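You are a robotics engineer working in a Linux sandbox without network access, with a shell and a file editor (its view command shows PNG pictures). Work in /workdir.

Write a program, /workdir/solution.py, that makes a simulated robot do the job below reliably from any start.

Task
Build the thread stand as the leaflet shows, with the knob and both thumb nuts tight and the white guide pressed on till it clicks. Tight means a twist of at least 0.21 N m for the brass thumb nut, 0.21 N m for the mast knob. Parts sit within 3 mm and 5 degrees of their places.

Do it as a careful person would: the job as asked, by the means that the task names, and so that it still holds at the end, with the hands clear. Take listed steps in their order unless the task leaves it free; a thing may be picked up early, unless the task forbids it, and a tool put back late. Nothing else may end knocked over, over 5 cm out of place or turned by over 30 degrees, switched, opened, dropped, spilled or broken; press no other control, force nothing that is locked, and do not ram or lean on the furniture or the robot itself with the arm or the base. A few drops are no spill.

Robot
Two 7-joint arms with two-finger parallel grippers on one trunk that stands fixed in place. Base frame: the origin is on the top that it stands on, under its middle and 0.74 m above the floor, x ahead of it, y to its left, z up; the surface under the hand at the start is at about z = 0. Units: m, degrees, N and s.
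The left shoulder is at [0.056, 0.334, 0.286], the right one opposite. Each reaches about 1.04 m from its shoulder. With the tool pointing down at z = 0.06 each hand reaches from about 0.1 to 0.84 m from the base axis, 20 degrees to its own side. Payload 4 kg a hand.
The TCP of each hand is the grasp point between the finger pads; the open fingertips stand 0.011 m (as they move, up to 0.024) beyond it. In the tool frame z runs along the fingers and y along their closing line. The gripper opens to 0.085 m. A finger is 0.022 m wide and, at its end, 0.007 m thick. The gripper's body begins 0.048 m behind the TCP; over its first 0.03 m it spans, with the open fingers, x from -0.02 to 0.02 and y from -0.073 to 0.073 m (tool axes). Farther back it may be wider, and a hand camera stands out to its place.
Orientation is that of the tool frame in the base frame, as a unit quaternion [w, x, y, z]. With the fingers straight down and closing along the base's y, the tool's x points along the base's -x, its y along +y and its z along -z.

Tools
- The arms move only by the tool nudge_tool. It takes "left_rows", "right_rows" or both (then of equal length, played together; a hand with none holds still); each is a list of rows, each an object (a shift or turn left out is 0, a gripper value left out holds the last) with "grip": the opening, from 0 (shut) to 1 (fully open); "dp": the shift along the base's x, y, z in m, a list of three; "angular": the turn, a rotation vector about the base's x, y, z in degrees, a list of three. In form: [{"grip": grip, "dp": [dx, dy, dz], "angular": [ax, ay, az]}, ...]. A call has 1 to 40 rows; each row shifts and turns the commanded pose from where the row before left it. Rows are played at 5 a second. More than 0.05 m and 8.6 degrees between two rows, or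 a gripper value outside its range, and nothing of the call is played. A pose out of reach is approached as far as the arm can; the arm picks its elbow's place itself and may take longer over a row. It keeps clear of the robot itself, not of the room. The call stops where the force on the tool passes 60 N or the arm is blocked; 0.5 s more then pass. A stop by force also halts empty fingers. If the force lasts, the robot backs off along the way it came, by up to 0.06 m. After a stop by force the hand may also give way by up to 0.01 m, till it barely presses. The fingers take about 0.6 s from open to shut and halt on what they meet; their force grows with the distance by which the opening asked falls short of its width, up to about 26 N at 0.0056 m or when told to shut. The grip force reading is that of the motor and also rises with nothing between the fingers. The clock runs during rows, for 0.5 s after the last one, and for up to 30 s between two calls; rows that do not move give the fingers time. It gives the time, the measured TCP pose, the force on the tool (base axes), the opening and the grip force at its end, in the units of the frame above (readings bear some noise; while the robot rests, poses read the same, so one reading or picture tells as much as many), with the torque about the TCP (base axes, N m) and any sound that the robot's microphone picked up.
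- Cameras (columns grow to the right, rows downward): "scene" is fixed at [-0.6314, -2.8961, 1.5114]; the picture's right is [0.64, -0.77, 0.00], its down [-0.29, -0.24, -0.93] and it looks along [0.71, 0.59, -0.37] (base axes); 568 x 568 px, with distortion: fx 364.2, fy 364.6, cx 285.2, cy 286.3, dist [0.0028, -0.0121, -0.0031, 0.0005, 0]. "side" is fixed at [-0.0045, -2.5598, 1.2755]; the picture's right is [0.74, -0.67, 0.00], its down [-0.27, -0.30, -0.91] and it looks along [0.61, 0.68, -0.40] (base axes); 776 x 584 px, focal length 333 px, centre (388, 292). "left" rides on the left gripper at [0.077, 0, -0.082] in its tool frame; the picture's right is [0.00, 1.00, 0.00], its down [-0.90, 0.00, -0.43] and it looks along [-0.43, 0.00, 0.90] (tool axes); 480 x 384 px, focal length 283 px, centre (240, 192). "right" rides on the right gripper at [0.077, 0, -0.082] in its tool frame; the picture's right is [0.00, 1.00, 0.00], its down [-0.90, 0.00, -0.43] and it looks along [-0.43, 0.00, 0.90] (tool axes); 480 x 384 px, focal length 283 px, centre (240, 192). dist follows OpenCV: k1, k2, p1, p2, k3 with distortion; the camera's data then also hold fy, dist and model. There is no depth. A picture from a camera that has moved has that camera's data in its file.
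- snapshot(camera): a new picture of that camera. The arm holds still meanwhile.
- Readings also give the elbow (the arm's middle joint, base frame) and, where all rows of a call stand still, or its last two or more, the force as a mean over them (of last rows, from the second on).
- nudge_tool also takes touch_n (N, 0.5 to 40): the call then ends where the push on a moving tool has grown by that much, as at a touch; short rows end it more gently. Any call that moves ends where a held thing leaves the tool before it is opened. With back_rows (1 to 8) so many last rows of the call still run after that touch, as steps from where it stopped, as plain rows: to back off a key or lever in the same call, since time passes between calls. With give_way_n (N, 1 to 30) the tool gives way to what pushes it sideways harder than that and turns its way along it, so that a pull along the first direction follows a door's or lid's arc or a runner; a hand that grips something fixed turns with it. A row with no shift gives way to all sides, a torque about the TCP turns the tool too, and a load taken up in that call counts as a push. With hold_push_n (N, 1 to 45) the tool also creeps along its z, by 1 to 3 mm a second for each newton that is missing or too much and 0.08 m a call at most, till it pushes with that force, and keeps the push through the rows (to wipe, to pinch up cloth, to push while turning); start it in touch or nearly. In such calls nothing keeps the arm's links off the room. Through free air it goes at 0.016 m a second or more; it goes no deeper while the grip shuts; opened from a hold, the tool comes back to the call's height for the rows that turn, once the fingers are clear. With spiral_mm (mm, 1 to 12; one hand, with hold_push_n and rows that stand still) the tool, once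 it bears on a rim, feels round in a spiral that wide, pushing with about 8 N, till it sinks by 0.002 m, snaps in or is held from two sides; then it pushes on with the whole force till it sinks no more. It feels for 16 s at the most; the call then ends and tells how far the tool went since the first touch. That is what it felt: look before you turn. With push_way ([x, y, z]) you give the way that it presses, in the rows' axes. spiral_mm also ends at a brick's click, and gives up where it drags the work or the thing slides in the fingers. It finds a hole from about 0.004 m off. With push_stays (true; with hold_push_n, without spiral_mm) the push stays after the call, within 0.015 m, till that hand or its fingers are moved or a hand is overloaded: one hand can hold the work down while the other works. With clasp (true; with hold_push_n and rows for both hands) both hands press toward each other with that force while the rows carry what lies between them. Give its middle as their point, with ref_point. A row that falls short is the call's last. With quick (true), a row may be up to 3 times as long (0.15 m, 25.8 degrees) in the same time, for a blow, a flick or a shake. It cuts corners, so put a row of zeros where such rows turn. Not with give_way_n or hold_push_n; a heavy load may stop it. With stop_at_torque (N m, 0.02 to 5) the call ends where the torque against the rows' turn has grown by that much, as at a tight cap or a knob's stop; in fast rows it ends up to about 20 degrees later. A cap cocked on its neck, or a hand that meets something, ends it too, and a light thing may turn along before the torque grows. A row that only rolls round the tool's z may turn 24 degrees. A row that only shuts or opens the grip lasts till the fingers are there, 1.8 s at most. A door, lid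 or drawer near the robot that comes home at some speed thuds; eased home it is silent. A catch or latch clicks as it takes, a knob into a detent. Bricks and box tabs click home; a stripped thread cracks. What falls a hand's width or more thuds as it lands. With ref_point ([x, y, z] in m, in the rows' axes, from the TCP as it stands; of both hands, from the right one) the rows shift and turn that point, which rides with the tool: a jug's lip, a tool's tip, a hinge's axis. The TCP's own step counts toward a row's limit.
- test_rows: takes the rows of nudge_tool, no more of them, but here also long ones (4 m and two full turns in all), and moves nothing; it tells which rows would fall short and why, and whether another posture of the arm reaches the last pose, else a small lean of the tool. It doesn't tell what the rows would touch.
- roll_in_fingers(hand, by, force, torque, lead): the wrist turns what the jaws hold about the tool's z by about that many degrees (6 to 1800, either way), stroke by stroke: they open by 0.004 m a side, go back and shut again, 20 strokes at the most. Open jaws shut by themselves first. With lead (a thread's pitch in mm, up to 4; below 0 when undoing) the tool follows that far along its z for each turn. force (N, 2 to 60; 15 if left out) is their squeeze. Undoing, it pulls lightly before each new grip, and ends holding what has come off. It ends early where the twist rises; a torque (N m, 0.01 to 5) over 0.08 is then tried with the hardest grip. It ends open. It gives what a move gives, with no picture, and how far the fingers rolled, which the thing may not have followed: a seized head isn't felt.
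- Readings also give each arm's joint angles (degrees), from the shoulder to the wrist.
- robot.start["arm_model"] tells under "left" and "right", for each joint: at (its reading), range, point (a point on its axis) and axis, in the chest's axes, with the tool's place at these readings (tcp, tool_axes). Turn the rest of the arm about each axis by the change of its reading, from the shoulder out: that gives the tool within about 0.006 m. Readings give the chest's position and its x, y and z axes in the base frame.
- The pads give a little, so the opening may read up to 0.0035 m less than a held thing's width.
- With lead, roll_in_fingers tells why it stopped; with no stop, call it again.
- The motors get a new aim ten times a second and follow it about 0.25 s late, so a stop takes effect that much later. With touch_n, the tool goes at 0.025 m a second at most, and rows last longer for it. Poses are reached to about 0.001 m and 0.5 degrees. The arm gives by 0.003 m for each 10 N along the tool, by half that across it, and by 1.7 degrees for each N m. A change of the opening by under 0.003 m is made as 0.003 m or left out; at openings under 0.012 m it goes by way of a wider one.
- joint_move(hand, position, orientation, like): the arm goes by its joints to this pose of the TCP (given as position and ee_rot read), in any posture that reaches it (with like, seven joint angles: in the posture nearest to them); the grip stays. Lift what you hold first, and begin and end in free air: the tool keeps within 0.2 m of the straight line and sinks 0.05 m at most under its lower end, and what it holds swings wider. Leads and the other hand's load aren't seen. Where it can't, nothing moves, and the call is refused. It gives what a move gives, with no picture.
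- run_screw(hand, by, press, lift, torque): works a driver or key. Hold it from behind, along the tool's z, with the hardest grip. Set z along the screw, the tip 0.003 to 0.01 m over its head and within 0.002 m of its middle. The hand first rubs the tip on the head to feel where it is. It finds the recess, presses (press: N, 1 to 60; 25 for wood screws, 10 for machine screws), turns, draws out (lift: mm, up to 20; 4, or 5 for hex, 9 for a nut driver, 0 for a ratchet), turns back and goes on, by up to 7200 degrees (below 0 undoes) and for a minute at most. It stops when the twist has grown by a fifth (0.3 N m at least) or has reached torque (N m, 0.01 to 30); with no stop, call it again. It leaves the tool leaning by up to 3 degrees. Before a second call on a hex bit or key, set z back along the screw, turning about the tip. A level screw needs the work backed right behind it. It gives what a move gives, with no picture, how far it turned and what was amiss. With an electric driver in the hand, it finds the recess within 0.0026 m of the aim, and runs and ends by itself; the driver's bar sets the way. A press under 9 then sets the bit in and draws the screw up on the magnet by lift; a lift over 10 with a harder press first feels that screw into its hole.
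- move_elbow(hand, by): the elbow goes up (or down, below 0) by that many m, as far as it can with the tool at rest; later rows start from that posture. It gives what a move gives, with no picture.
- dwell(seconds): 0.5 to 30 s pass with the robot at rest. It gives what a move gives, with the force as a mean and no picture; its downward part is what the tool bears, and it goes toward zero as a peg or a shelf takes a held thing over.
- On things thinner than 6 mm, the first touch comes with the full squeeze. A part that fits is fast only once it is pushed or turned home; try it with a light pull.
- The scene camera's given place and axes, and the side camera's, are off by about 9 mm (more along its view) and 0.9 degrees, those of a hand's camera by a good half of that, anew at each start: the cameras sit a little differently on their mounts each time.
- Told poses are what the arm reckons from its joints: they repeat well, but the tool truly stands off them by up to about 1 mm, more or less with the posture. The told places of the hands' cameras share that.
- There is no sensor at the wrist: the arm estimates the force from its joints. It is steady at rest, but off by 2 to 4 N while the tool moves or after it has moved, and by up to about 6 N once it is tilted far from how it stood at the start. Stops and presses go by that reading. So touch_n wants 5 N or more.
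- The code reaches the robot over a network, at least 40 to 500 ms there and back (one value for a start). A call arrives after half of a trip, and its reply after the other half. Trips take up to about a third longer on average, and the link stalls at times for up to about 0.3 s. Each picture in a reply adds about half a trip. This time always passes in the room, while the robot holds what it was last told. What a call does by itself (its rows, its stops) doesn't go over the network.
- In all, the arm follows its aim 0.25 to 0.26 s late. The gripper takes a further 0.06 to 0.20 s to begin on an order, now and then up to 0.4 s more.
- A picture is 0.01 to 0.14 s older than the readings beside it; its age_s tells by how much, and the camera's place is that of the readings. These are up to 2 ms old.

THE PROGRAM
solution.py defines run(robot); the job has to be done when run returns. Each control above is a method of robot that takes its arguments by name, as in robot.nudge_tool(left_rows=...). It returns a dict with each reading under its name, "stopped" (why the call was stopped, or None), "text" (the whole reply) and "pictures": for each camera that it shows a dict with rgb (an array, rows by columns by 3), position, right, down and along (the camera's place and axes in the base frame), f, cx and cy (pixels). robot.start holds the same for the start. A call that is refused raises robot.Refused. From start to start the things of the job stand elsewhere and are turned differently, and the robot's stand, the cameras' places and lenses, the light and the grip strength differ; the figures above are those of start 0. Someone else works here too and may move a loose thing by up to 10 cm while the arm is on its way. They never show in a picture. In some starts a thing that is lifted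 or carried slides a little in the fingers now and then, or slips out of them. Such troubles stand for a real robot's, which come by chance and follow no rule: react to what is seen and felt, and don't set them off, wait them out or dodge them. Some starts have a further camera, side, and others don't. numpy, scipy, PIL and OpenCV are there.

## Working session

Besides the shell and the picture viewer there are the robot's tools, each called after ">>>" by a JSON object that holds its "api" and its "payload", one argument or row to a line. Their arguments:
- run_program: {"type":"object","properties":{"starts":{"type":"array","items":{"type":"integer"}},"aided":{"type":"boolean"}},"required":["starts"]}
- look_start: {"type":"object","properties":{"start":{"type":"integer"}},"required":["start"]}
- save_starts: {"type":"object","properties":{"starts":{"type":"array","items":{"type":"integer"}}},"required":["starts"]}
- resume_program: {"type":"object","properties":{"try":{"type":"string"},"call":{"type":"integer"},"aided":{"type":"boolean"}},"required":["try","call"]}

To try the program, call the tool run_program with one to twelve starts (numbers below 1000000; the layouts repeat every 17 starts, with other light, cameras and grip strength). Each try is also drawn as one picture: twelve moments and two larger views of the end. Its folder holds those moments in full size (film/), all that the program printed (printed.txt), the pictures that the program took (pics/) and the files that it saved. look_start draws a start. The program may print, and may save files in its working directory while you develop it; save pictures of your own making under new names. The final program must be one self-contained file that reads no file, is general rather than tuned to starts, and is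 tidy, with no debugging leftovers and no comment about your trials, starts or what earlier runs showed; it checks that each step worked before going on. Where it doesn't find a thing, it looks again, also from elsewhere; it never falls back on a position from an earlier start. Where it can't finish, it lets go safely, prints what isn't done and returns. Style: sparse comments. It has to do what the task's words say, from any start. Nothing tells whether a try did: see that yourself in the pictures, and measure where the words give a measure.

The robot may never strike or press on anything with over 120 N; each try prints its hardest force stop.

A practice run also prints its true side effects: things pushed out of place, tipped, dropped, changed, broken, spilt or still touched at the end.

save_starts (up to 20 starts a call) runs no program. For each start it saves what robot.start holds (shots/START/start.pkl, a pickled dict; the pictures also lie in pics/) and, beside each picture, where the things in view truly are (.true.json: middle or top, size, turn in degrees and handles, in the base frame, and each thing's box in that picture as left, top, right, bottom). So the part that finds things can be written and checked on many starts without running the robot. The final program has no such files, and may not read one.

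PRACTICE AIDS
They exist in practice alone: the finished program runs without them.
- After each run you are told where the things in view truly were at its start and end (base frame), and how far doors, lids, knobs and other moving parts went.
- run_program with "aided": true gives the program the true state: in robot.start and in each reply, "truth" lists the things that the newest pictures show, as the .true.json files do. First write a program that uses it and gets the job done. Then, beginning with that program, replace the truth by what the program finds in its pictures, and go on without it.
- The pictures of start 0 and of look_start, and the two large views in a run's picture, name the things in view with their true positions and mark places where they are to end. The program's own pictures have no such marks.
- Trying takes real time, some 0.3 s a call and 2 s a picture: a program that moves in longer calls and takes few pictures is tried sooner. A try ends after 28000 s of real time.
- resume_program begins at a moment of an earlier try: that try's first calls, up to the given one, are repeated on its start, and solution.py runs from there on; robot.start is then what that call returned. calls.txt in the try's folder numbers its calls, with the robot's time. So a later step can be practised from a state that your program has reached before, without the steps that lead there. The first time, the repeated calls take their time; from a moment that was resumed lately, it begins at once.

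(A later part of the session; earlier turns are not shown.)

```bash
cd /workdir && cat src/f_bench* src/g_space*
```

```text
# ---------------------------------------------------------------- the bench

SURE = 0.5


def hunt(views, shade, half, rest, seed, spans, steps, inset):
    """Where a rectangle (posed as rest on seed) stands out most in shade; seed is shifted and turned on the bench."""
    t = np.linspace(-0.9, 0.9, 10)
    sides = [(np.c_[t, s + 0 * t, 0 * t], s * EY) for s in (-1, 1)]
    sides += [(np.c_[s + 0 * t, t, 0 * t], s * EX) for s in (-1, 1)]
    border = rest([np.vstack([P * [*half, 0] + d * inset * out for P, out in sides]) for d in (-1, 1)])
    ticks = [np.arange(-span, span + step / 2, step) for span, step in zip(spans, steps)]
    shifts = grid(ticks[0], ticks[1], [0]) @ seed.R.T
    maps = [np.where(v.free, shade(cv2.blur(v.rgb.astype(np.float32) + 8, (3, 3))), np.nan) for v in views]
    best = (-1, seed)
    for yaw in ticks[2]:
        pose = Pose(seed.p, turn(EZ, yaw) @ seed.R)
        P = pose(border) + shifts[:, None, None]
        contrast = np.array([-np.diff(v.pick(m, v.project(P)), axis=1)[:, 0] for v, m in zip(views, maps)])
        scores = (np.nansum(contrast.clip(-1, 1), 0) / np.isfinite(contrast).sum(0).clip(1)).mean(1)
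        if scores.max() > best[0]:
            best = scores.max(), pose.shifted(shifts[scores.argmax()])
    return best


def find_plate(views, seed, span, yaw=90):
    def green(rgb):
        return (2.5 * np.log(rgb[..., 1] / rgb[..., 0])).clip(-0.4, 0.6)
    half, rest = PLATE.half[:2], at(0, 0, 12)
    _, pose = hunt(views, green, half, rest, seed, (span, span, yaw), (0.01, 0.01, 6), 0.011)
    score, pose = hunt(views, green, half, rest, pose, (0.012, 0.012, 6), (0.002, 0.002, 1), 0.005)
    return pose if score > 0.4 else None


def find_leaflet(views, board):
    def pale(rgb):
        return 2.5 * np.log(rgb[..., 2])
    half, rest = (0.21, 0.151), Pose((0, 0.0755, 0.131 - BOARD_TOP), turn(EX, 60))
    seed = board * at(0, 160, 0)
    _, pose = hunt(views, pale, half, rest, seed, (0.2, 0.05, 8), (0.008, 0.005, 2), 0.007)
    score, pose = hunt(views, pale, half, rest, pose, (0.01, 0.008, 1.5), (0.002, 0.002, 0.5), 0.004)
    return pose * rest if score > 0.2 else None


def calibrate(arm, views, plate):
    """Finds how the camera truly sits on the hand; returns the plate's pose and the share of its edges that fit."""
    sigma = np.r_[[0.008] * 3, np.radians([0.8] * 3), 0.02, 0.02, 0.1]
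    total = np.zeros(9)
    for reach in (14, 8, 4, 2, 1.5, 1.5):
        rows = []
        for view in views:
            P, gain, r, weight = view.match(BARE_PLATE, plate, reach)
            lens = view.camera
            rows.append((np.c_[-gain @ lens.R, -np.cross(P - lens.p, gain) @ lens.R,
                               gain[:, :2], np.cross(P - plate.p, gain)[:, 2]], r, weight))
        J, r, weight = map(np.concatenate, zip(*rows))
        x = robust_step(J, r, weight, reach / 3, total, sigma)
        total += x
        arm.mount = arm.mount * Pose(x[:3], cv2.Rodrigues(x[3:6])[0])
        for view in views:
            view.remount()
        plate = Pose(plate.p + [*x[6:8], 0], turn(EZ, np.degrees(x[8])) @ plate.R)
    return plate, np.mean(abs(r - J @ x) < 0.8)


def wood_colour(views, board):
    P = board(grid(np.r_[-38:-12, 13:39] / 100, np.arange(-15, 12, 2) / 100, [0]))
    return np.median(np.vstack([v.pick(v.colour, v.project(P[v.sees(P)])) for v in views]), 0)


def likeness(kind, pose, views, others):
    """How well edges and colour bear out the pose: 1 at best."""
    total, weights = 0, 0.05
    for view in views:
        _, uv, n, share = view.outline(kind.shape, pose, others)
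        if share > 0.3:
            weight = (share * 0.3 / norm(pose.p - view.camera.p)) ** 2
            total += weight * (0.7 * view.agreement(uv, n) + 0.3 * view.cover(kind, pose)[0])
            weights += weight
    return total / weights


def right_way_round(mast, pose, views, others):
    """By how much the edges of a mast's ends fit this pose better than the reverse one, and that other pose."""
    body, margin = mast.solids[1], 0
    reverse = pose * Pose().turned(DOWN, body.mid)
    for view, (sign, way) in itertools.product(views, ((1, pose), (-1, reverse))):
        P, uv, n, _ = view.outline(mast, way, others)
        ends = abs(way.local(P)[:, 2] - body.mid[2]) > body.half[2] + 9 * MM
        margin += sign * view.support(uv[ends], n[ends], 3)
    return margin, reverse


def underside(shape, pose, view, others):
    """How plainly the view shows the inner rim that a nut, the knob or the guide has only underneath."""
    P, uv, n, _ = view.outline(shape, pose, others)
    x, y, z = pose.local(P).T
    rim = (z < 0.5 * MM) & (abs(np.hypot(x, y) - 5.5 * MM) < 2.5 * MM)
    return view.support(uv[rim], n[rim], 2)


def rated(thing, views, others):
    """Scores a part's pose by the views, and settles which way round a mast lies."""
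    kind, shape, thing.views = thing.kind, thing.shape, views
    if kind.turns == 4:
        margin, reverse = right_way_round(shape, thing.pose, views, others)
        thing.pose = thing.pose if margin > 0 else reverse
    core = thing.pose(0.7 * shape.skin[::7] + 0.3 * shape.middle)
    overlap = max(other.shape.inside(other.pose.local(core)).mean() for other in others)
    thing.score = likeness(kind, thing.pose, views, others) - 0.03 * thing.leaning - 2 * overlap
    if kind in (NUT, KNOB, GUIDE) and thing.pose.z[2] < -0.7:
        thing.score += 1.3 * underside(shape, thing.pose, views[0], others)
    return thing


def perched(kind, place, views, others):
    """The likeliest pose of a part near place, from views all round it; it may rest on anything in any way."""
    shape, seeds = kind.shape, []
    shifts = grid(*[np.linspace(-1, 1, 13)] * 2, np.linspace(-1, 1.5, 16)) * (0.01 + 0.2 * shape.radius)
    slides = [np.unique(np.round(v.project(place + shifts) - v.project(place)), axis=0, return_inverse=True)
              for v in views]
    for R in kind.all_attitudes():
        pose, scores = Pose(place - R @ shape.middle, R), 0
        for view, (pixels, index) in zip(views, slides):
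            _, uv, n, _ = view.outline(shape, pose)
            few = slice(None, None, 1 + len(uv) // 60)
            scores += view.agreement(uv[few] + pixels[:, None], n[few])[index.ravel()]
        seeds.append((scores.max(), pose.shifted(shifts[scores.argmax()])))
    seeds.sort(key=lambda seed: -seed[0])
    poses = [fit(shape, seed, views, 5, 10, reaches=(5, 4, 3, 2, 1.5), others=others) for _, seed in seeds[:16]]
    return max((rated(Thing(kind, pose, True, True), views, others) for pose in poses), key=lambda thing: thing.score)


class Bench:
    def __init__(self):
        self.board = Pose((0, 0, BOARD_TOP))
        self.base, self.rack, self.leaflet, self.stools = Thing(BASE), Thing(RACK), Thing(LEAFLET), Thing(STOOLS)
        self.parts = []

    def lay_out(self, plate):
        self.board = self.base.pose = self.rack.pose = self.stools.pose = plate

    def things(self, *but):
        return [t for t in (self.base, self.rack, self.leaflet, self.stools, *self.parts) if t.pose and t not in but]

    def floor(self, P):
        """The height of what lies under the points: the mat, the board or the base's plate."""
        u, v, _ = np.moveaxis(self.board.local(P), -1, 0)
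        plate = self.base.pose is not None and (abs(self.base.pose.local(P)[..., :2]) < PLATE.half[:2]).all(-1)
        return ((abs(u) < 0.4) & (abs(v + 0.02) < 0.14)) * BOARD_TOP + plate * 13 * MM

    def spotted(self, kind, view, pixel):
        """About where the middle of a part is that shows at pixel."""
        height = kind.shape.middle[2]
        return view.at_height(pixel, height + max(BOARD_TOP, self.floor(view.at_height(pixel, height + 0.02))))

    def covers(self, point, slack=0):
        u, v, _ = self.board.local(point)
        return -0.56 < u < 0.466 + slack and -0.285 - slack < v < 0.4 and norm(point[:2]) > 0.09

    def settled(self, shape, pose):
        """The pose, raised or lowered till the shape rests on what is under it."""
        P = pose(shape.skin[::3])
        return pose.up(-(P[:, 2] - self.floor(P)).min())

    def rocked(self, kind, pose):
        """A part that lies across a step tips till its middle is lowest."""
        across, middle = np.cross(pose.R @ kind.lengthwise, EZ), kind.shape.middle
        poses = [self.settled(kind.shape, pose.turned(turn(across, pitch), pose(middle))) for pitch in range(-12, 13)]
        return min(poses, key=lambda pose: pose(middle)[2])

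    def refine(self, kind, pose, views, others, leaning):
        """Fits a loose part to the views; unless it is leaning, it keeps its tilt."""
        upward = pose.R.T @ EZ
        for reach in (4, 3, 2, 1.5):
            seed = pose if leaning else pose.turned(swing(pose.R @ upward, EZ), pose(kind.shape.middle))
            pose = fit(kind.shape, self.settled(kind.shape, seed), views, (10, 10, 0.6 if leaning else 0.2),
                       (8, 8, 15) if leaning else (0.7, 0.7, 15), reaches=[reach], others=others, start=pose)
        return pose

    def laid(self, kind, R, view, pixel):
        """The part, turned by R and at rest, with its middle at pixel."""
        height = 0.03
        for _ in range(2):
            pose = self.settled(kind.shape, Pose(view.at_height(pixel, height) - R @ kind.shape.middle, R))
            height = pose(kind.shape.middle)[2]
        return pose

    def propped(self, point, radius, others):
        """Whether a step or another thing is near enough for a part to lean on."""
        step = np.ptp(self.floor(point + radius * grid((-1, 0, 1), (-1, 0, 1), [0]) @ self.board.R.T)) > 0
        return bool(step or any(norm(other.pose(other.shape.skin[::3]) - point).min() < radius for other in others))

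    def guesses(self, kind, view, spot, yaw, others):
        """The resting poses in which a part best explains the patch of its colour at spot."""
        best = []
        propped = self.propped(self.spotted(kind, view, spot), kind.shape.radius + 6 * MM, others)
        for tilt in (*kind.rests, *kind.leans * propped):
            found = []
            for R in kind.attitudes(tilt, yaw):
                pixel = spot if kind.turns else spot + view.cover(kind, self.laid(kind, R, view, spot), 0.4)[1]
                pose = self.laid(kind, R, view, pixel)
                filled = view.cover(kind, pose)[0]
                if filled > 0.25 or kind.turns:
                    edges, shift = view.slide(kind.shape, pose, others, 0.25)
                    found.append((edges + filled, self.laid(kind, R, view, pixel + shift), tilt in kind.leans))
            found.sort(key=lambda f: -f[0])
            best += found[:1] + [f for f in found if angle(f[1].z, found[0][1].z) > 90][:1]
        best += [(score, self.rocked(kind, pose), True) for score, pose, _ in best
                 if propped and (kind.turns or abs(pose.z[2]) < 0.2)]
        return [f[1:] for f in best if f[0] > 0.6 * max(b[0] for b in best)]

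    def search(self, kind, views, others):
        """Parts of this kind that the views show apart from the others, the surest first."""
        found = []
        cluster = grid((-1, 0, 1), (-1, 0, 1), [0]) * kind.width / 3
        for view in views:
            for spot, yaw in (view.bars if kind.turns else view.spots)(kind, view.free_of(self.leaflet))[:12]:
                point = self.spotted(kind, view, spot)
                known = others + [thing for thing in found if thing.score > SURE]
                if self.covers(point, 0.025) and view.sees(point + cluster, known).mean() > 0.6:
                    guesses = self.guesses(kind, view, spot, yaw, others)
                    fits = [self.judged(kind, *guess, view, views, others) for guess in guesses]
                    found += sorted((f for f in fits if self.covers(f.middle)), key=lambda f: -f.score)[:1]
        return sorted(found, key=lambda f: -f.score)

    def judged(self, kind, pose, leaning, view, views, others):
        near = [v for v in views if v is not view and v.sees(pose([kind.shape.middle]), others)[0]]
        views = [view] + sorted(near, key=lambda v: norm(v.camera.p - pose.p))[:3]
        thing = rated(Thing(kind, self.refine(kind, pose, views, others, leaning), leaning), views, others)
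        toppling = not leaning and thing.pose(kind.shape.hull)[:, 2].min() > self.floor(thing.middle) + 5 * MM
        thing.score -= 0.08 * toppling
        return thing

    def revisit(self, haunt, view, others):
        """What the view shows of a part at a place where it is thought to be."""
        if not haunt.racked:
            return self.judged(haunt.kind, haunt.pose, haunt.leaning, view, [], others)
        tilt = 2 if haunt.leaning else 0.7
        pose = fit(haunt.shape, haunt.pose, [view], (1.5, 1.5, 0.3), (tilt, tilt, 2), others=others)
        thing = Thing(haunt.kind, pose, haunt.leaning, True)
        thing.score = likeness(haunt.kind, pose, [view], others) + (-0.05 if haunt.leaning else 0.1)
        return thing

    def examine(self, thing, view):
        """The ways in which a part may lie, given a near view of its place; the likeliest first."""
        kind, others = thing.kind, self.things(thing)
        yaw = bearing(thing.pose.R @ kind.lengthwise) if kind.turns else None
        guesses = [(thing.pose, thing.leaning)] + self.guesses(kind, view, view.project(thing.middle), yaw, others)
        fits = [self.judged(kind, *guess, view, [], others) for guess in guesses]
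        best = max(fits, key=lambda f: f.score)
        if best.score > 0.35 and norm((best.middle - thing.middle)[:2]) < 5 * MM:
            fits = [self.judged(kind, f.pose, f.leaning, view, thing.views, others) for f in fits]
        return sorted(fits, key=lambda f: -f.score)


# ---------------------------------------------------------------- room to move

def beads(a, b, radius):
    return np.linspace([*a, radius], [*b, radius], 2 + int(norm(np.subtract(a, b)) / 0.025))


def leg(a, b, step):
    return np.linspace(a, b, 2 + int(abs(b - a).max() / step))[1:]


def hand_boxes(width, opening=None):
    return Boxes(fingers(width, opening or width) + HAND_BODY)


class Space:
    """What one arm has to keep clear of, with the other arm at other_pose."""

    def __init__(self, bench, arm, other, other_pose, *but):
        self.bench, self.arm = bench, arm
        tool, elbow, wrist = other.frames(other.posture(other_pose))
        self.points = np.vstack([np.zeros(3)] + [t.pose(t.shape.skin) for t in bench.things(*but)])
        cells, self.cell_of = np.unique(np.round(self.points / 0.03), axis=0, return_inverse=True)
        self.cells, self.cell_of = cells * 0.03, self.cell_of.ravel()
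        self.robot = np.vstack([beads((0, 0, 0), (0, 0, 1), 0.03), beads((-0.04, 0, 0.05), (0.04, 0, 0.05), 0.05),
                                beads(other.shoulder * [1, 1, 0], other.shoulder, 0.055),
                                beads(other.shoulder, elbow, 0.07), beads(elbow, wrist, 0.07),
                                beads(wrist, tool.p, 0.1)])
        tall = self.cells[self.cells[:, 2] > 0.1]
        self.tall = np.vstack([self.robot, np.c_[tall, np.full(len(tall), 0.015)]])
        self.foot = beads(arm.shoulder * [1, 1, 0], arm.shoulder, 0.052)

    def gap(self, frame, boxes, balls):
        corners = frame(boxes.corners)
        least = min((corners[..., 2] - self.bench.floor(corners)).min() + 2 * MM,
                    (boxes.gaps(frame.local(balls[:, :3])) - balls[:, 3]).min(), 0.02)
        near = ((self.cells > corners.min((0, 1)) - 0.035) & (self.cells < corners.max((0, 1)) + 0.035)).all(1)
        if least > 0 and near.any():
            near[near] = boxes.gaps(frame.local(self.cells[near])) < least + 0.026
            least = boxes.gaps(frame.local(self.points[near[self.cell_of]])).min(initial=least)
        return least

    def room(self, q, hand, load=None):
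        """The least distance from the arm in posture q, and from its load, to anything else; 2 cm at most."""
        tool, elbow, wrist = self.arm.frames(q)
        balls = np.vstack([self.robot, self.foot, beads(self.arm.shoulder, elbow, 0.05)])
        least = self.gap(tool, hand, balls)
        for a, b in ((self.arm.shoulder, elbow), (elbow, wrist)) if least > 0 else ():
            P = self.tall[:, :3] - a
            along = (P @ (b - a) / norm(b - a) ** 2).clip(0, 1)
            least = min(least, (norm(P - along[:, None] * (b - a)) - self.tall[:, 3]).min() - 0.05)
        if load:
            least = min(least, self.gap(tool * load[0], load[1], balls))
        return least

    def allows(self, pose, hand, margin, load=None):
        return self.arm.reaches(pose) and self.room(self.arm.posture(pose), hand, load) >= margin

    def lifted(self, q, height):
        tool, _, wrist = self.arm.frames(q)
        rise = max(0, height - tool.p[2])
        out, z = (wrist - self.arm.shoulder) * [1, 1, 0], wrist[2] + rise - self.arm.shoulder[2]
        excess = max(0, norm(out) - np.sqrt(max(0.01, 0.72 ** 2 - z * z)))
        new = self.arm.posture(tool.shifted(rise * EZ - excess * unit(out)))
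        return (q + wrap(new - q)).clip(np.minimum(q, LIMITS[:, 0]), np.maximum(q, LIMITS[:, 1]))

    def skim(self, arch, hand, load):
        """Lowers an arch as far as there is room under it, so that a part that slips out does not fall far."""
        path = np.vstack([arch[1], leg(arch[1], arch[2], 2.4)])
        tools = [self.arm.frames(q)[0] for q in path]
        ends = [(self.arm.frames(q)[0].p, self.room(q, hand, load) - MM) for q in arch[::3]]

        def clear(tool):
            margin = min(0.019, *[gap + 0.15 * norm((tool.p - end)[:2]) for end, gap in ends])
            bottom = min((tool * load[0])(load[1].corners)[..., 2].min(), tool(hand.corners)[..., 2].min())
            return bottom > BOARD_TOP + 0.026 and self.allows(tool, hand, margin, load)

        floors = []
        for tool in tools[1:-1]:
            while clear(tool.up(-0.011)):
                tool = tool.up(-0.011)
            floors.append(tool.p[2])
        floors = cv2.dilate(np.array([[ends[0][0][2], *floors, ends[1][0][2]]]), np.ones((1, 3)))
        P = np.array([tool.p for tool in tools])
        sinks = P[:, 2] - (floors - 2 * norm(P[:, None, :2] - P[:, :2])).max(1)
        lowered = [self.arm.posture(tool.up(-max(0, sink))) for tool, sink in zip(tools, sinks)]
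        return [arch[0], *(path + wrap(lowered - path)), arch[3]]

    def route(self, first, goal, hand, load=None, lowest=0):
        """Poses that lead from posture first to goal, over or round whatever is in the way; None if there are none."""
        last = self.arm.posture(goal)
        ends = [(self.arm.frames(q)[0].p, min(self.room(q, hand, load), 0.004) - MM) for q in (first, last)]

        def free(a, b, flare=0.03):
            path = leg(a, b, 2.4)
            for k in sorted(range(len(path)), key=lambda k: -(k & -k)):
                p = self.arm.frames(path[k])[0].p
                if self.room(path[k], hand, load) < min(0.016, *[gap + flare * norm(p - end) for end, gap in ends]):
                    return False
            return True

        lowest = max(lowest, min(p[2] for p, _ in ends))
        heights = [lowest] + [h for h in (0.1, 0.13, 0.16, 0.2, 0.24, 0.29, 0.35, 0.42, 0.5) if h > lowest]
        arches = [[first, self.lifted(first, h), self.lifted(last, h), last] for h in heights]
        clear = (a for flare in (0.25, 0.03) for a in arches if all(free(a[k], a[k + 1], flare) for k in (1, 0, 2)))
        stops = next(clear, None)
        if stops and load:
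            stops = self.skim(stops, hand, load)
        stops = stops or self.detour(arches, free)
        return stops and self.rounded(stops, 0.032 if load else 0.045) + [goal]

    def rounded(self, stops, step):
        """Poses, at most step apart, along the way through these postures, with its corners rounded."""
        along = np.r_[0, np.cumsum(abs(np.diff(stops, axis=0)).max(1))]
        ticks = np.arange(-7.2, along[-1] + 8.4, 1.2)
        path = np.column_stack([np.interp(ticks, along, joint) for joint in np.transpose(stops)])
        poses = [self.arm.frames(path[k:k + 7].mean(0))[0] for k in range(len(path) - 6)]
        rows = poses[:1]
        for pose, following in zip(poses[1:], poses[2:]):
            if norm(following.p - rows[-1].p) > step or following.degrees_to(rows[-1]) > 8.3:
                rows.append(pose)
        return rows[1:]

    def detour(self, arches, free):
        """Grows a tree of postures from either end till the two meet, and cuts the corners of that way."""
        first, last, random = arches[0][0], arches[0][3], np.random.default_rng(0)
        trees = [[[end]] + [[end, a[k]] for a in arches if free(end, a[k])] for end, k in ((first, 1), (last, 2))]

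        def nearest(tree, q):
            return min(tree, key=lambda path: norm((path[-1] - q) * [3, 3, 2, 1, 1.5, 0.3]))

        for k in range(3000):
            aim = (first + random.uniform(-0.2, 1.2) * (last - first) + random.normal(0, 30, 6)).clip(*LIMITS.T)
            path = nearest(trees[k % 2], aim)
            q = path[-1] + (aim - path[-1]) * min(1, random.uniform(4, 25) / abs(aim - path[-1]).max())
            u, v, z = self.bench.board.local(self.arm.frames(q)[0].p)
            if -0.7 < u < 0.5 and -0.45 < v < 0.35 and z < 0.5 and free(path[-1], q):
                trees[k % 2].append(path + [q])
                rest = nearest(trees[1 - k % 2], q)
                if free(q, rest[-1]):
                    way, stops = (path + [q] + rest[::-1])[::-1 if k % 2 else 1], [0]
                    while stops[-1] < len(way) - 1:
                        ahead = range(len(way) - 1, stops[-1] + 1, -1)
                        stops.append(next((j for j in ahead if free(way[stops[-1]], way[j], 0.25)), stops[-1] + 1))
                    return [way[j] for j in stops]

    def vantages(self, target, distance, heading=None, slant=0):
        """Poses from which the camera sees target over the fingers, the handiest first."""
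        now, found = self.arm.present_posture(), []
        for yaw, tilt in grid(np.arange(0, 360, 15), (0, 15, 30, 45, -15, -30)):
            R = turn(EZ, yaw + (heading or 0)) @ DOWN @ turn(EY, tilt)
            pose = Pose(target - R @ (LENS.p + distance * turn(EY, -15) @ EZ), R)
            if self.arm.reaches(pose) and pose.p[0] > 0.03:
                effort = abs(self.arm.posture(pose) - now).max() if heading is None else 2 * abs(wrap(yaw))
                found.append((effort + 2 * abs(tilt - slant), pose))
        for _, pose in sorted(found, key=lambda f: f[0]):
            if self.allows(pose, hand_boxes(FULL_OPENING), 0.018):
                yield pose
```

```bash
cd /workdir && cat src/h_plan* src/i_scout*
```

```text
# ---------------------------------------------------------------- grasps

# Where on a finger's pad a part may be held, the best first: mm across the finger and back from its tip.
PAD_POINTS = [(0, 10), (0, 7), (0, 4.5), (5, 6), (-5, 6), (0, 3), (7, 4), (-7, 4), (8, 3), (-8, 3), (0, 1.4)]
HOVER = 0.014
ROOMY, TIGHT = 3 * MM, 1 * MM  # room round the hand as it takes a part


class Grasp:
    """A way to hold a part at a spot where it is so wide, with the tool turned by R in the part's frame."""

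    def __init__(self, kind, spot, wide, R, across, depth):
        self.tilt, tip = round(angle(R[:, 2], -EZ)), fingertip(wide)
        self.tool = Pose(spot - R @ [across * MM, 0, tip - depth * MM], R)
        x, y, z = self.tool.local(kind.shape.skin).T
        self.width = 2 * abs(y[(abs(x) < 11.5 * MM) & (z < tip + 0.5 * MM)]).max(initial=0)
        self.opening, self.loose = min(FULL_OPENING, self.width + 14 * MM), self.width + 9 * MM
        self.back = max(0.045, tip - z.min() + 0.02)
        self.taking, self.letting_go = hand_boxes(self.width, self.opening), hand_boxes(self.width, self.loose)
        self.mishaps = 0
        gap = hand_boxes(self.width + 2 * MM).gaps(np.c_[x, y, z]).min()
        self.sound = abs(self.width - wide) < 3.5 * MM and gap > 0

    def snug(self):
        grasp = copy.copy(self)
        grasp.opening, grasp.taking = self.loose, self.letting_go
        return grasp

    def moved_to(self, tool):
        grasp = copy.copy(self)
        grasp.tool = tool
        return grasp


@functools.cache
def grasps(kind):
    """All sound grasps of a kind with their costs, the best first; a short part that lies may be taken by its ends."""
    shape, options = kind.shape, []
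    spots = [(8 * k, height * EZ) for k, height in enumerate(kind.holds)]
    spots += [(30, spots[0][1] + x * EX) for x in (-0.04, 0.04) if kind is GUIDE_ARM]
    for (cost, spot), tilt in itertools.product(spots, range(-135, 136, 15)):
        wide = np.ptp(shape.skin[abs(shape.skin[:, 2] - spot[2]) < 2 * MM, 1])
        options += [(cost + 0.3 * abs(tilt) + 3 * k, Grasp(kind, spot, wide, DOWN @ turn(EY, tilt), *point))
                    for k, point in enumerate(PAD_POINTS) if tilt or not point[0]]
    for k, side in itertools.product(range(3), (-90, 90)) if kind.rolls and shape.height < 0.06 else ():
        options.append((45 + 3 * k, Grasp(kind, shape.middle, shape.height, turn(EX, side) @ DOWN, *PAD_POINTS[k])))
    return sorted((option for option in options if option[1].sound), key=lambda option: option[0])


def pinches(kind, pose):
    """Grasps of a part as it lies, from all sides; the fingers may turn it as they close."""
    shape, options = kind.shape, []
    reach = int(np.ptp(shape.skin @ kind.lengthwise) / 0.05)
    for k, yaw, slope in grid(range(-reach, reach + 1), range(0, 360, 15), (0, -20, 20, -40, 40)):
        R = pose.R.T @ turn(EZ, yaw + bearing(pose.R @ kind.lengthwise)) @ DOWN @ turn(EY, slope)
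        spot, skew = shape.middle + 0.022 * k * kind.lengthwise, abs(wrap(angle(R[:, 1], kind.lengthwise), 90))
        for n, point in enumerate(PAD_POINTS[:8]) if abs(R[:, 1] @ kind.lengthwise) * shape.radius < 0.035 else ():
            wide = Grasp(kind, spot, kind.width, R, *point).width
            options.append((skew + 8 * abs(k) + 3 * n, Grasp(kind, spot, wide, R, *point)))
    return sorted((option for option in options if option[1].sound), key=lambda option: option[0])


class Goal:
    """Where a part is to go: its pose, the height at which it meets its post, and how far it may be let fall."""

    def __init__(self, shape, pose, entry=None):
        self.pose, self.final = pose, entry is not None
        self.rise = entry - pose.p[2] if self.final else 0.01
        guided = np.clip(0.6 * shape.height, 0.012, 0.025)
        slack = self.rise - guided if self.final else 0.008 if pose.z[2] < 0.7 else 0.004
        self.drops = [drop * MM for drop in (0.5, 3, 7, 12) if drop * MM < max(MM, slack)]
        self.turned = 0

    def bears(self, thing):
        return self.final and norm((thing.middle - self.pose.p)[:2]) < 0.015

    def engages(self, thing):
        return thing.kind.screwed and self.bears(thing) and angle(thing.pose.z, EZ) < 6


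def spins(kind, pose):
    """The poses in which the part looks the same."""
    if kind.turns:
        return [pose * at(0, 0, 0, yaw) for yaw in np.arange(0, 360, 360 / kind.turns)]
    tilt = angle(pose.z, EZ)
    R = turn(EZ, bearing(pose.z)) @ turn(EY, tilt) if tilt > 5 else swing(EZ, pose.z)
    return [Pose(pose.p, R @ turn(EZ, yaw)) for yaw in np.arange(0, 360, 10)]


def easiest(space, poses, grasp, hand, clearance, rise, posture, screwing=False):
    """Of the part's poses, the one that leaves the hand most room, also upward and backward, for least turning."""
    arm, options = space.arm, []
    for pose in poses:
        tool = pose * grasp.tool
        slope = angle(tool.z, -EZ)
        if slope < 70 and abs(tool.R[2, 1]) < 0.7 and arm.reaches(tool):
            q = arm.posture(tool)
            strain = (8 - np.minimum(q - LIMITS[:, 0], LIMITS[:, 1] - q)).clip(0).sum()
            if screwing:
                strain += 0.2 * max(0, q[5] + STROKE) if q[2] > 38 else np.inf
            options.append((0.3 * slope + 0.04 * abs(q - posture).max() + strain, q, pose, tool))
    best = np.inf, None, None
    for effort, q, pose, tool in sorted(options, key=lambda option: option[0]):
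        if effort >= best[0]:
            break
        room = space.room(q, hand)
        cost = effort + 2.5 * max(0, 10 - room / MM)
        ways = (share * way for way in (-grasp.back * tool.z, rise * EZ) for share in (1, 0.6, 0.3))
        if room >= clearance and cost < best[0] and all(space.allows(tool.shifted(d), hand, clearance) for d in ways):
            best = cost, pose, q
    return best


def release_for(space, kind, grasp, goal, posture, clearance=TIGHT):
    """The cost of bringing a held part to goal, and the part's pose as it is let go."""
    best = np.inf, None
    for drop in goal.drops:
        if 1.5 * drop / MM < best[0]:
            cost, pose, _ = easiest(space, spins(kind, goal.pose.up(drop)), grasp, grasp.letting_go, clearance,
                                    goal.rise + HOVER - drop, posture, kind.screwed and goal.final)
            best = min(best, (cost + 1.5 * drop / MM, pose), key=lambda option: option[0])
    return best


class Plan:
    def __init__(self, cost, arm, grasp, pick, goal):
        self.cost, self.arm, self.grasp, self.pick, self.goal = cost, arm, grasp, pick, goal
        self.standoff = pick.shifted(-grasp.back * pick.z)


def plan_move(spaces, kind, pose, goal, steepest=135, clearance=ROOMY, choice=None):
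    """The easiest way for one of the arms to take a part from pose to goal; None if there is none."""
    best, poses = None, [pose] if choice else spins(kind, pose)
    if kind.reversible and kind.rolls and not choice:
        poses += spins(kind, pose * Pose().turned(DOWN, kind.shape.middle))
    for cost, grasp in choice or grasps(kind):
        if best and cost > best.cost - 15:
            break
        if goal.final and grasp.tilt > steepest * (not kind.screwed) or abs(angle(goal.pose.z, EZ) - grasp.tilt) > 65:
            continue
        cost += 10 * grasp.mishaps
        grasp = grasp if clearance >= ROOMY else grasp.snug()
        for space in spaces:
            posture = space.arm.present_posture()
            if kind.screwed and goal.final:
                posture[5] = -STROKE
            taking, spun, q = easiest(space, poses, grasp, grasp.taking, clearance, 0.03, posture)
            total = cost + taking + release_for(space, kind, grasp, goal, q)[0] if spun else np.inf
            total += 4 * (space is not spaces[0])
            if total < (best.cost if best else np.inf):
                best = Plan(total, space.arm, grasp, spun * grasp.tool, goal)
    return best


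def resting_places(bench, thing, tilt):
    """Level places with room round them where a part may be put down at this tilt, the best first."""
    shape, board = thing.shape, bench.board
    cells = grid(np.arange(-40, 41), np.arange(-30, 21), [0])
    points = np.vstack([t.pose(t.shape.skin[::9]) for t in bench.things(thing)])
    room = np.reshape([(norm((points - p)[:, :2]) - 0.4 * points[:, 2]).min() for p in board(cells / 100)], (81, 51))
    cells = grid(np.arange(-30, 31, 2), np.arange(-22, 11, 2), [0])
    spots, options = board(cells / 100), []
    handy = -0.25 * abs(norm(spots[:, :2]) - 0.5).clip(0.1) - 0.05 * norm(spots - bench.base.pose.p)
    handy -= 0.05 * norm(spots - thing.middle) + 0.01 * (bench.floor(spots) == 0)
    yaws, each = (range(0, 360, 45), 2) if tilt or thing.kind.turns else ([0], 6)
    for yaw in yaws:
        R = board.R @ turn(EZ, yaw) @ turn(EY, tilt)
        foot = np.unique(np.round((shape.skin - shape.middle) @ R.T @ board.R * [100, 100, 0]), axis=0).astype(int)
        under = cells[:, None] + foot
        level = np.ptp(bench.floor(board((under + np.sign(foot)) / 100)), axis=1) == 0
        free = room[(under[..., 0] + 40).clip(0, 80), (under[..., 1] + 30).clip(0, 50)].min(1)
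        merit = free.clip(max=0.04) + handy - 0.01 * unit(spots) @ R[:, 2]
        merit += thing.kind.turns * bench.floor(spots).clip(max=0.01)
        merit[~level | (free < 0.008) | (under[..., 1].min(1) < -23)] = -1
        for _ in range(each):
            k = merit.argmax()
            options += [(merit[k], Pose(spots[k] - R @ shape.middle, R))] * bool(merit[k] > -1)
            merit[norm(spots - spots[k]) < 0.08] = -1
    return [Goal(shape, bench.settled(shape, pose)) for _, pose in sorted(options, key=lambda option: -option[0])[:8]]


def plan_aside(spaces, thing, goal, tilts, steepest, clearance):
    """A move to a resting place, at one of these tilts, from which the part can go on toward goal."""
    bench, kind = spaces[0].bench, thing.kind
    for tilt in tilts:
        onward = [goal] + (resting_places(bench, thing, 0)[:1] if tilt > 45 and 0 in kind.asides else [])
        failures = 0
        for rest in resting_places(bench, thing, tilt):
            first = failures < 3 and plan_move(spaces, kind, thing.pose, rest, clearance=clearance)
            failures += not first
            then = rest.pose if tilt > 45 else bench.settled(kind.shape, rest.pose * Pose(R=turn(EY, -tilt)))
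            if first and (not goal or any(plan_move(spaces, kind, then, g, steepest) for g in onward[::-1])):
                return first


def plan_rescue(spaces, thing):
    """A move of a hemmed-in part into the open, as it lies."""
    choice = pinches(thing.kind, thing.pose)
    tilt = min(thing.kind.rests, key=lambda rest: abs(rest - angle(thing.pose.z, EZ)))
    plans = (plan_move(spaces, thing.kind, thing.pose, rest, 180, TIGHT, choice)
             for rest in resting_places(spaces[0].bench, thing, tilt)[:4] if norm(rest.pose.p - thing.pose.p) > 0.03)
    return next(filter(None, plans), None)


# ---------------------------------------------------------------- looking about

PARKED = {'right': Pose((0.38, -0.42, 0.3), turn(EZ, -15) @ DOWN),
          'left': Pose((0.46, 0.58, 0.34), turn(EZ, 30) @ DOWN)}

# Looks over the bench: the aim (mm from the base's middle, along the board), the distance and the camera's side.
SURVEY = {'right': [(-120, 40, 420, -90), (-400, 30, 400, -90), (-390, -50, 400, 0), (-130, -90, 400, 90),
                    (0, 0, 270, 90), (0, 0, 270, 0), (0, 0, 270, -90)],
          'left': [(40, 60, 420, -90), (300, 140, 400, -90), (310, -60, 400, -45), (190, -110, 400, 180),
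                   (0, 0, 270, 180), (0, 0, 270, -90), (0, 0, 270, 0)]}


class Load:
    """A part in a hand; hold is its pose in the tool's frame."""

    def __init__(self, arm, thing, grasp):
        self.arm, self.thing, self.grasp, self.hold, self.width = arm, thing, grasp, grasp.tool.inv(), arm.width

    def slipped(self):
        return self.arm.width < self.width - max(5 * MM, 0.3 * self.width)


class Scout:
    def __init__(self, robot):
        self.robot, self.bench = robot, Bench()
        self.arms = {hand: Arm(robot, hand) for hand in PARKED}
        self.views, self.load = [], None

    def other(self, arm):
        return self.arms['left' if arm.hand == 'right' else 'right']

    def space(self, arm, *but):
        other = self.other(arm)
        return Space(self.bench, arm, other, PARKED[other.hand], self.load and self.load.thing, *but)

    def travel(self, arm, goal, opening=None):
        """Moves through free air: low with a load, else over the top of any cone, wherever it may stand."""
        other = self.other(arm)
        if goal is not PARKED[arm.hand] and norm(other.aim.p - PARKED[other.hand].p) > 0.02:
            self.travel(other, PARKED[other.hand])
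        hand, load, hang = hand_boxes(*sorted((arm.width, opening or arm.width))), None, 0.025
        if self.load and self.load.arm is arm:
            load = self.load.hold, self.load.thing.shape.bounds
            hang = max(hang, -(self.load.hold(self.load.thing.shape.hull) @ goal.R[2]).min())
        lowest = (CONE.height + 0.02 + hang) * (norm((goal.p - arm.aim.p)[:2]) > 0.12)
        rows = self.space(arm).route(arm.present_posture(), goal, hand, load, lowest)
        if rows is None:
            raise Trouble(f'no free way for the {arm.hand} hand')
        arm.raise_elbow()
        way, stopped = [arm.aim, *rows], arm.play(rows, opening)
        if arm.reckon() > 8 * MM or stopped:
            if load and self.load.slipped():
                raise Trouble(f'the {self.load.thing.kind.name} slipped out')
            arm.retrace(way, aloft=bool(load))
            raise Trouble(f'the {arm.hand} hand fell short: {stopped}')
        if goal is PARKED[arm.hand] and abs(arm.joints[2]) > 60:
            arm.swing_to(goal)

    def look(self, arm):
        if self.load:
            self.load.thing.pose = self.load.arm.pose * self.load.hold
        self.views = self.views[-19:] + [arm.look()]
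        return self.views[-1]

    def look_at(self, arm, target, distance, heading=None, slant=0):
        for pose in itertools.islice(self.space(arm).vantages(target, distance, heading, slant), 3):
            with reported():
                self.travel(arm, pose, FULL_OPENING)
                return self.look(arm)

    def wake(self):
        """Lifts both hands and brings the arms into the posture that the routes count on."""
        for arm in self.arms.values():
            arm.line(Pose([*arm.aim.p[:2], max(arm.aim.p[2], 0.36)], arm.aim.R))
        for arm in (self.arms['left'], self.arms['right']):
            for R in (turn(EZ, yaw) for yaw in (0, 90, -90)):
                if arm.swing_to(Pose(PARKED[arm.hand].up(0.04).p, R @ PARKED[arm.hand].R)):
                    break
            self.travel(arm, PARKED[arm.hand])

    def find_board(self):
        arm = self.arms['right']
        for x, y in ((0.45, 0.08), (0.5, -0.2), (0.4, 0.3), (0.25, 0)):
            view = self.look_at(arm, np.array([x, y, 0]), 0.46, 0)
            plate = view and find_plate([view], Pose((x, y, BOARD_TOP)), 0.25)
            if plate:
                away = np.sign(plate.R[:, 1] @ (self.arms['left'].shoulder - plate.p))
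                return Pose(plate.p, plate.R * [away, away, 1])
        raise Trouble('the base is not to be seen')

    def survey(self, arm):
        """Looks over this arm's half of the bench and calibrates its camera on the base; returns the base's pose."""
        board = self.bench.board
        for veer in (0, 30, -30):
            for u, v, distance, side in SURVEY[arm.hand]:
                self.look_at(arm, board([u * MM, v * MM, 0]), distance * MM, bearing(board.R[:, 0]) + side + veer)
            views = [view for view in self.views if view.arm is arm]
            seed = views and find_plate(views[-3:], board, 0.1 * bool(veer), 48)
            plate, share = calibrate(arm, views, seed) if seed else (None, 0)
            if share > 0.7:
                arm.wood = wood_colour(views, plate)
                return plate
            arm.mount, self.views = Pose(), [view for view in self.views if view not in views]
        raise Trouble(f'the {arm.hand} camera does not make out the base')

    def get_bearings(self):
        bench = self.bench
        self.wake()
        bench.lay_out(self.find_board())
        bench.leaflet.pose = bench.board * Pose((0, 0.225, 0.122), turn(EX, 60))
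        right, left = [self.survey(arm) for arm in self.arms.values()]
        bench.lay_out(right.toward(left, 0.5))
        bench.leaflet.pose = find_leaflet(self.views, bench.board) or bench.leaflet.pose
```

```bash
cd /workdir && cat src/j_keep* src/k_handle*
```

```text
# ---------------------------------------------------------------- keeping track of the parts

class Keeper(Scout):
    veer = 0  # degrees by which the next search looks from elsewhere

    def glance(self, target, *how):
        """A view of target by the nearer arm or else the other, if either gets one."""
        arm = self.arms['left' if self.bench.board.local(target)[0] > -0.05 else 'right']
        return self.look_at(arm, target, *how) or self.look_at(self.other(arm), target, *how)

    def take_stock(self):
        bench = self.bench
        bench.parts = [Thing(kind, bench.board * place, racked=True) for kind, place in RACKED]
        bench.parts += [Thing(kind) for kind in LOOSE]
        hints = [hint for kind in dict.fromkeys(LOOSE) for hint in self.recognise(kind, self.views)]
        for thing in bench.parts:
            if not thing.pose:
                with reported():
                    self.seek(thing, hints)

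    def recognise(self, kind, views):
        """Gives the lost parts of a kind the places where the views show one; returns the unsure finds."""
        bench = self.bench
        kin, others, hints = [t for t in bench.parts if t.kind is kind], bench.things(), []
        finds = [bench.revisit(haunt, views[-1], others) for t in kin if not t.pose for haunt in t.haunts]
        for found in sorted(finds + bench.search(kind, views, others), key=lambda f: -f.score):
            lost = [t for t in kin if not t.pose]
            if lost and all(norm(found.middle - t.middle) > 0.8 * kind.width for t in kin + hints if t.pose):
                if found.score > SURE:
                    lost[0].become(found)
                elif found.score > 0.25:
                    hints.append(found)
        return hints

    def make_out(self, thing, place):
        """Looks from three sides for a part that may rest on other things near place; tells whether it is there."""
        kind, others = thing.kind, self.bench.things(thing)
        views = [self.glance(place, 0.18 + kind.shape.radius, side, -15) for side in (-45, 75, 195)]
        views = [view for view in views if view]
        if not any(angle(a.camera.p - place, b.camera.p - place) > 20 for a in views for b in views):
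            return False
        found = perched(kind, place, views, others)
        least = max(SURE, likeness(kind, thing.pose, views, others) + 0.03 if thing.pose else 0)
        twin = any(t.kind is kind and norm(t.middle - found.middle) < 0.8 * kind.width for t in others)
        if found.score < least or twin:
            return False
        thing.become(found)
        return True

    def scan(self, thing, looks):
        """Takes these looks till a lost part is found, and nearer ones at unsure finds; returns what stays unsure."""
        tried, unsure = [], []
        while looks and not thing.pose:
            target, distance, heading = looks.pop(0)
            view = self.glance(target, distance, heading)
            if not view:
                continue
            self.watch(view)
            for hint in self.recognise(thing.kind, [view])[:2]:
                if distance < 0.25:
                    unsure.append(hint)
                elif all(norm(hint.middle - place) > 0.02 for place in tried):
                    tried.append(hint.middle)
                    looks.insert(0, (hint.middle, 0.22, None))
        return sorted(unsure, key=lambda hint: -hint.score)

    def seek(self, thing, hints=()):
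        """Looks for a lost part: where it seemed to be, round its last places, then all over the bench."""
        near = [(hint.middle, 0.22, None) for hint in hints if hint.kind is thing.kind][:3]
        near += [(haunt.middle * [1, 1, 0], 0.33, side + self.veer) for side in (-45, 135) for haunt in thing.haunts[:2]]
        far = [(self.bench.board([u, v, 0]), 0.36, side + self.veer) for side in (-45, 135, 45)
               for u in (-0.42, -0.15, 0.1, 0.35) for v in (0.09, -0.15)]
        for looks, posts in ((near, [haunt for haunt in thing.haunts[::-1] if haunt.racked]), (far, [])):
            places = [hint.middle for hint in posts + self.scan(thing, looks)[:2]]
            for k, place in enumerate(places):
                if not thing.pose and all(norm(place - earlier) > 8 * MM for earlier in places[:k]):
                    self.make_out(thing, place)
        if not thing.pose:
            self.veer += 50
            raise Trouble(f'the {thing.kind.name} is not to be found')

    def watch(self, view, *but):
        """Notices loose parts that have been moved; tells whether any has."""
        bench, moved = self.bench, False
        for thing in bench.parts:
            if not thing.pose or thing.seat or thing.racked or thing in but:
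                continue
            kind, others = thing.kind, bench.things(thing)
            if (view.outline(kind.shape, thing.pose, others)[3] > 0.7 and view.cover(kind, thing.pose, 0.2)[0] < 0.2
                    and view.slide(kind.shape, thing.pose, others, 0.15)[0] < 0.4):
                thing.lose()
                moved = True
            for found in bench.search(kind, [view], bench.things())[:1] if thing.pose and kind.shape is CONE else ():
                if found.score > SURE:
                    thing.become(found)
                    moved = True
        for kind in {thing.kind for thing in bench.parts if not thing.pose}:
            self.recognise(kind, [view])
        return moved

    def follow_base(self):
        """Looks whether the base has been pushed, on the board or with it; returns its move."""
        bench, base = self.bench, self.bench.base
        view = self.glance(base.pose.p, 0.33)
        seed = view and find_plate([view], base.pose, 0.1, 24)
        if not seed:
            return Pose()
        others = bench.things(base, bench.rack)
        plate = fit(BARE_PLATE, seed, [view], (5, 5, 0), (0, 0, 2), reaches=(6, 4, 2, 1.5), others=others)
        move = plate * base.pose.inv()

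        def gain(shape, pose):
            now, before = (view.agreement(*view.outline(shape, way, others)[1:3]) for way in (move * pose, pose))
            return now - before

        corners = base.pose(BARE_PLATE.hull)
        if norm(move(corners) - corners).max() < 3 * MM or gain(BARE_PLATE, base.pose) < 0.15:
            return Pose()
        whole = gain(RACK.shape, bench.rack.pose) > 0
        for thing in bench.things():
            if thing.seat or thing is base or whole and (thing.racked or thing is bench.rack):
                thing.pose = move * thing.pose
        bench.board = bench.rack.pose
        return move

    def check(self, thing, view):
        """Brings a part's pose up to date from a near view; tells whether the view leaves no doubt."""
        kind, others = thing.kind, self.bench.things(thing)
        if thing.racked:
            found = self.bench.revisit(thing, view, others)
            if found.score > SURE - 0.1:
                thing.pose = found.pose
                return True
        fits = self.bench.examine(thing, view)
        if fits[0].score < SURE - 0.05:
            thing.lose()
            self.recognise(kind, [view])
            return False
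        moved = norm(fits[0].middle - thing.middle) > 0.012
        thing.become(fits[0])
        rivals = [f for f in fits if f.score > thing.score - 0.08 and angle(f.pose.z, thing.pose.z) > 7]
        either_way = kind.turns == 4 and right_way_round(kind.shape, thing.pose, thing.views, others)[0] < 0.35
        return not (moved or rivals or either_way or thing.leaning)

    def inspect(self, thing):
        """Makes sure of how a part lies and of what is round it; returns the arm that looked."""
        heading, slant, sure = None, 0, False
        for _ in range(5):
            if not thing.pose:
                self.seek(thing)
                heading, slant = None, 0
            place = thing.middle
            view = self.glance(place, 0.18 + np.ptp(thing.pose(thing.shape.hull), axis=0).max() / 2, heading, slant)
            if not view:
                raise Trouble(f'no view of the {thing.kind.name}')
            self.watch(view, thing)
            sure = self.check(thing, view) or slant and thing.pose and norm(thing.middle - place) < 8 * MM
            if not thing.pose or sure and not thing.racked and thing.score < 0.58 + 0.15 * thing.leaning:
                sure = self.make_out(thing, place) or sure
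            for cone in [t for t in self.bench.parts if t.shape is CONE and not t.pose and t is not thing]:
                self.seek(cone)
            if sure:
                return self.views[-1].arm
            heading, slant = bearing(view.tool.R[:, 1]) + 90 - 90 * np.sign(view.arm.roll), -15
        raise Trouble(f'the {thing.kind.name} is not to be made out')


# ---------------------------------------------------------------- taking and putting

class Handler(Keeper):
    def plan(self, thing, goal, arm, clearance, *but):
        """Rather than fit a part with a steeply tilted hand, stands it up nearby first."""
        spaces, kind = [self.space(a, thing, *but) for a in (arm, self.other(arm))], thing.kind
        standing, lying = ([tilt for tilt in kind.asides if (tilt < 45) == up] for up in (True, False))
        return (goal and plan_move(spaces, kind, thing.pose, goal, 30, clearance)
                or plan_aside(spaces, thing, goal, standing, 30, clearance)
                or goal and plan_move(spaces, kind, thing.pose, goal, 135, clearance)
                or plan_aside(spaces, thing, goal, lying, 135, clearance))

    def fetch(self, thing, goal):
        """Takes up a part on its way to goal, or else the part that is in its way; tells where that goes next."""
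        arm = self.inspect(thing)
        loose = [t for t in self.bench.parts if t.pose and not t.seat and t is not thing]
        near = [t for t in loose if norm(t.middle - thing.middle) < 0.22]
        near.sort(key=lambda t: norm((t.middle - thing.middle)[:2]) - t.middle[2])
        for clearance in (ROOMY, TIGHT):
            plan = self.plan(thing, goal, arm, clearance)
            if plan:
                self.take(thing, plan)
                return plan.goal
            for other in near[:4] if goal and self.plan(thing, goal, arm, clearance, *near[:4]) else ():
                if self.plan(thing, goal, arm, clearance, other) and self.plan(other, None, arm, clearance):
                    return self.fetch(other, None)
        plan = plan_rescue([self.space(a, thing) for a in (arm, self.other(arm))], thing)
        if plan:
            self.take(thing, plan)
            return plan.goal
        self.drag(thing, arm)
        raise Trouble(f'the {thing.kind.name} lay where it could not be taken')

    def poise(self, arm, top):
        """Brings the shut fingertips just over a point."""
        grasp = grasps(GUIDE)[0][1].moved_to(Pose((0, 0, fingertip(0) + 8 * MM), DOWN))
        _, pose, _ = easiest(self.space(arm), spins(GUIDE, Pose(top)), grasp, hand_boxes(0),
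                             ROOMY, 0.03, arm.present_posture())
        if not pose:
            raise Trouble(f'no room for the {arm.hand} fingertips')
        self.travel(arm, (pose * grasp.tool).up(0.02), 0)
        arm.line(pose * grasp.tool)

    def drag(self, thing, arm):
        """Draws a part away from what hems it in, with the fingertips pressed lightly on its top."""
        bench, skin = self.bench, thing.pose(thing.shape.skin)
        ways = np.array([turn(EZ, yaw) @ EX for yaw in range(0, 360, 30)])
        around = skin + 0.015 * ways[:, None] + 2 * MM * EZ
        blocked = sum(t.shape.inside(t.pose.local(around)) for t in bench.things(thing))
        blocked += bench.floor(around) > around[..., 2]
        away = -unit(blocked.mean(1) @ ways + 0.01 * thing.middle * [1, 1, 0])
        self.poise(arm, [*thing.middle[:2], skin[:, 2].max()])
        arm.push(7, 8)
        arm.line(arm.aim.shifted(0.025 * away), 3 * MM, hold_push_n=7)
        self.withdraw(arm, 0.04)
        thing.pose = thing.pose.shifted(0.025 * away)
        thing.lose()

    def pinpoint(self, thing, view):
        """A part's pose from just before the fingers."""
        kind, others = thing.kind, self.bench.things(thing)
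        views = [view] + [v for v in thing.views[:2] if v.arm is view.arm or thing.leaning]
        if thing.racked:
            pose = fit(kind.shape, thing.pose, views, (1.5, 1.5, 0.5), (0.7, 0.7, 2), others=others)
        else:
            pose = self.bench.refine(kind, thing.pose, views, others, thing.leaning)
        if not kind.turns:
            pose = Pose(pose.p, swing(thing.pose.z, pose.z) @ thing.pose.R)
        if (norm(pose(kind.shape.middle) - thing.middle) > 5 * MM or pose.degrees_to(thing.pose) > 7
                or likeness(kind, pose, [view], others) < 0.3):
            raise Trouble(f'the {kind.name} is not where it was')
        return pose

    def take(self, thing, plan):
        arm, grasp = plan.arm, plan.grasp
        grasp.mishaps += 1
        self.travel(arm, plan.standoff, grasp.opening)
        view = self.look(arm)
        if self.watch(view, thing):
            raise Trouble('something has been moved')
        pose = self.pinpoint(thing, view)
        pick, thing.pose = pose * thing.pose.inv() * plan.pick, pose
        arm.play([pick.shifted(-back * pick.z) for back in np.linspace(grasp.back - 4 * MM, 0, 12)], touch_n=9)
        if norm(arm.pose.p - pick.p) > 3.5 * MM:
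            self.withdraw(arm, grasp.back)
            raise Trouble(f'the fingers met something by the {thing.kind.name}')
        arm.grip(0)
        if not -6 * MM < arm.width - grasp.width < 3 * MM:
            self.withdraw(arm, grasp.back, grasp.opening)
            thing.lose()
            raise Trouble(f'the grip on the {thing.kind.name} is amiss')
        self.load = Load(arm, thing, grasp)
        self.load.hold = self.load.hold.shifted(arm.pose.local(pick.p) * [1, 0, 1])
        thing.leave()
        if not plan.goal.engages(thing):
            self.lift(0.03 + plan.goal.bears(thing) * plan.goal.rise)
        grasp.mishaps -= 1

    def lift(self, height):
        """Raises the load; one that may be caught on a thread is not forced."""
        arm, thing = self.load.arm, self.load.thing
        caught = thing.kind.screwed and thing.haunts[-1].racked
        stopped = arm.line(arm.aim.up(height), 0.01, **{'touch_n': 12} if caught else {})
        if stopped and not self.load.slipped():
            arm.line(arm.aim.up(thing.pose.p[2] - (arm.aim * self.load.hold).p[2]), 0.005)
            self.let_go(thing.pose)
            thing.lose()
        if not self.load or self.load.slipped():
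            raise Trouble(f'the {thing.kind.name} did not come up')

    def withdraw(self, arm, back, opening=None):
        if opening:
            arm.grip(opening)
        arm.line(arm.aim.shifted(-back * arm.aim.z), 0.015)
        arm.reckon()

    def let_go(self, pose):
        """Opens the fingers on a part that is then to lie at pose, and looks at it from a little way back."""
        load, self.load = self.load, None
        load.thing.pose, load.thing.leaning, load.thing.views = pose, False, []
        self.withdraw(load.arm, load.grasp.back, load.grasp.loose)
        return self.look(load.arm)

    def hover(self, goal, jolted=False):
        """Brings the load over goal and sees how it sits in the hand; returns the view and the pose to let it go in."""
        load = self.load
        arm, kind = load.arm, load.thing.kind
        for _ in range(3):
            hold = load.hold
            grasp = load.grasp.moved_to(hold.inv())
            _, pose = release_for(self.space(arm), kind, grasp, goal, arm.present_posture(), TIGHT / 10)
            if not pose:
                break
            self.travel(arm, pose.up(goal.pose.p[2] + goal.rise + HOVER - pose.p[2]) * hold.inv())
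            view = self.look(arm)
            if load.slipped():
                break
            load.hold = fit_held(kind.shape, hold, view, jolted)
            load.thing.pose = arm.pose * load.hold
            if norm(load.hold.inv().p - hold.inv().p) < 3 * MM and load.hold.degrees_to(hold) < 4:
                return view, pose
        raise Trouble(f'the {kind.name} cannot be put down as it is held')

    def lower(self, tool, left):
        """Lowers the tool till it is at that pose or meets something, most gently with that far left to go."""
        arm = self.load.arm
        heights = [arm.aim.p[2] - tool.p[2] - MM]
        while heights[-1] > 0:
            heights.append(max(0, heights[-1] - (1.5 if abs(heights[-1] - left) < 6 * MM else 4) * MM))
        arm.play([tool.up(h) for h in heights], touch_n=7)
        if self.load.slipped():
            raise Trouble(f'the {self.load.thing.kind.name} slipped out')
        return arm.pose.p[2] - tool.p[2]

    def set_down(self, goal):
        thing = self.load.thing
        view, pose = self.hover(goal)
        if self.watch(view, thing):
            raise Trouble('something has been moved')
        self.lower(pose * self.load.hold.inv(), 0)
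        if angle(pose.z, EZ) < 45:
            pose = pose.turned(swing(pose.z, EZ), pose.p)
        self.check(thing, self.let_go(self.bench.settled(thing.shape, pose)))

    def recover(self):
        """Frees the hands after a trouble: what one still holds is put down."""
        load = self.load
        if not load:
            return
        arm, thing = load.arm, load.thing
        for attempt in range(3):
            if not self.load or load.slipped():
                break
            with reported():
                arm.line(arm.aim.up(0.02), 0.01)
                arm.reckon()
                grasp, space = load.grasp.moved_to(load.hold.inv()), self.space(arm)
                goals = (goal for tilt in thing.kind.asides for goal in resting_places(self.bench, thing, tilt)
                         if release_for(space, thing.kind, grasp, goal, arm.present_posture())[1])
                for goal in itertools.islice(goals, attempt, attempt + 1):
                    self.set_down(goal)
        if self.load:
            if not load.slipped():
                arm.line(Pose([*arm.aim.p[:2], 0.03], arm.aim.R), 0.005, touch_n=6)
            thing.pose, self.load = arm.pose * load.hold, None
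            thing.lose()
            self.withdraw(arm, 0.03, load.grasp.opening)
```

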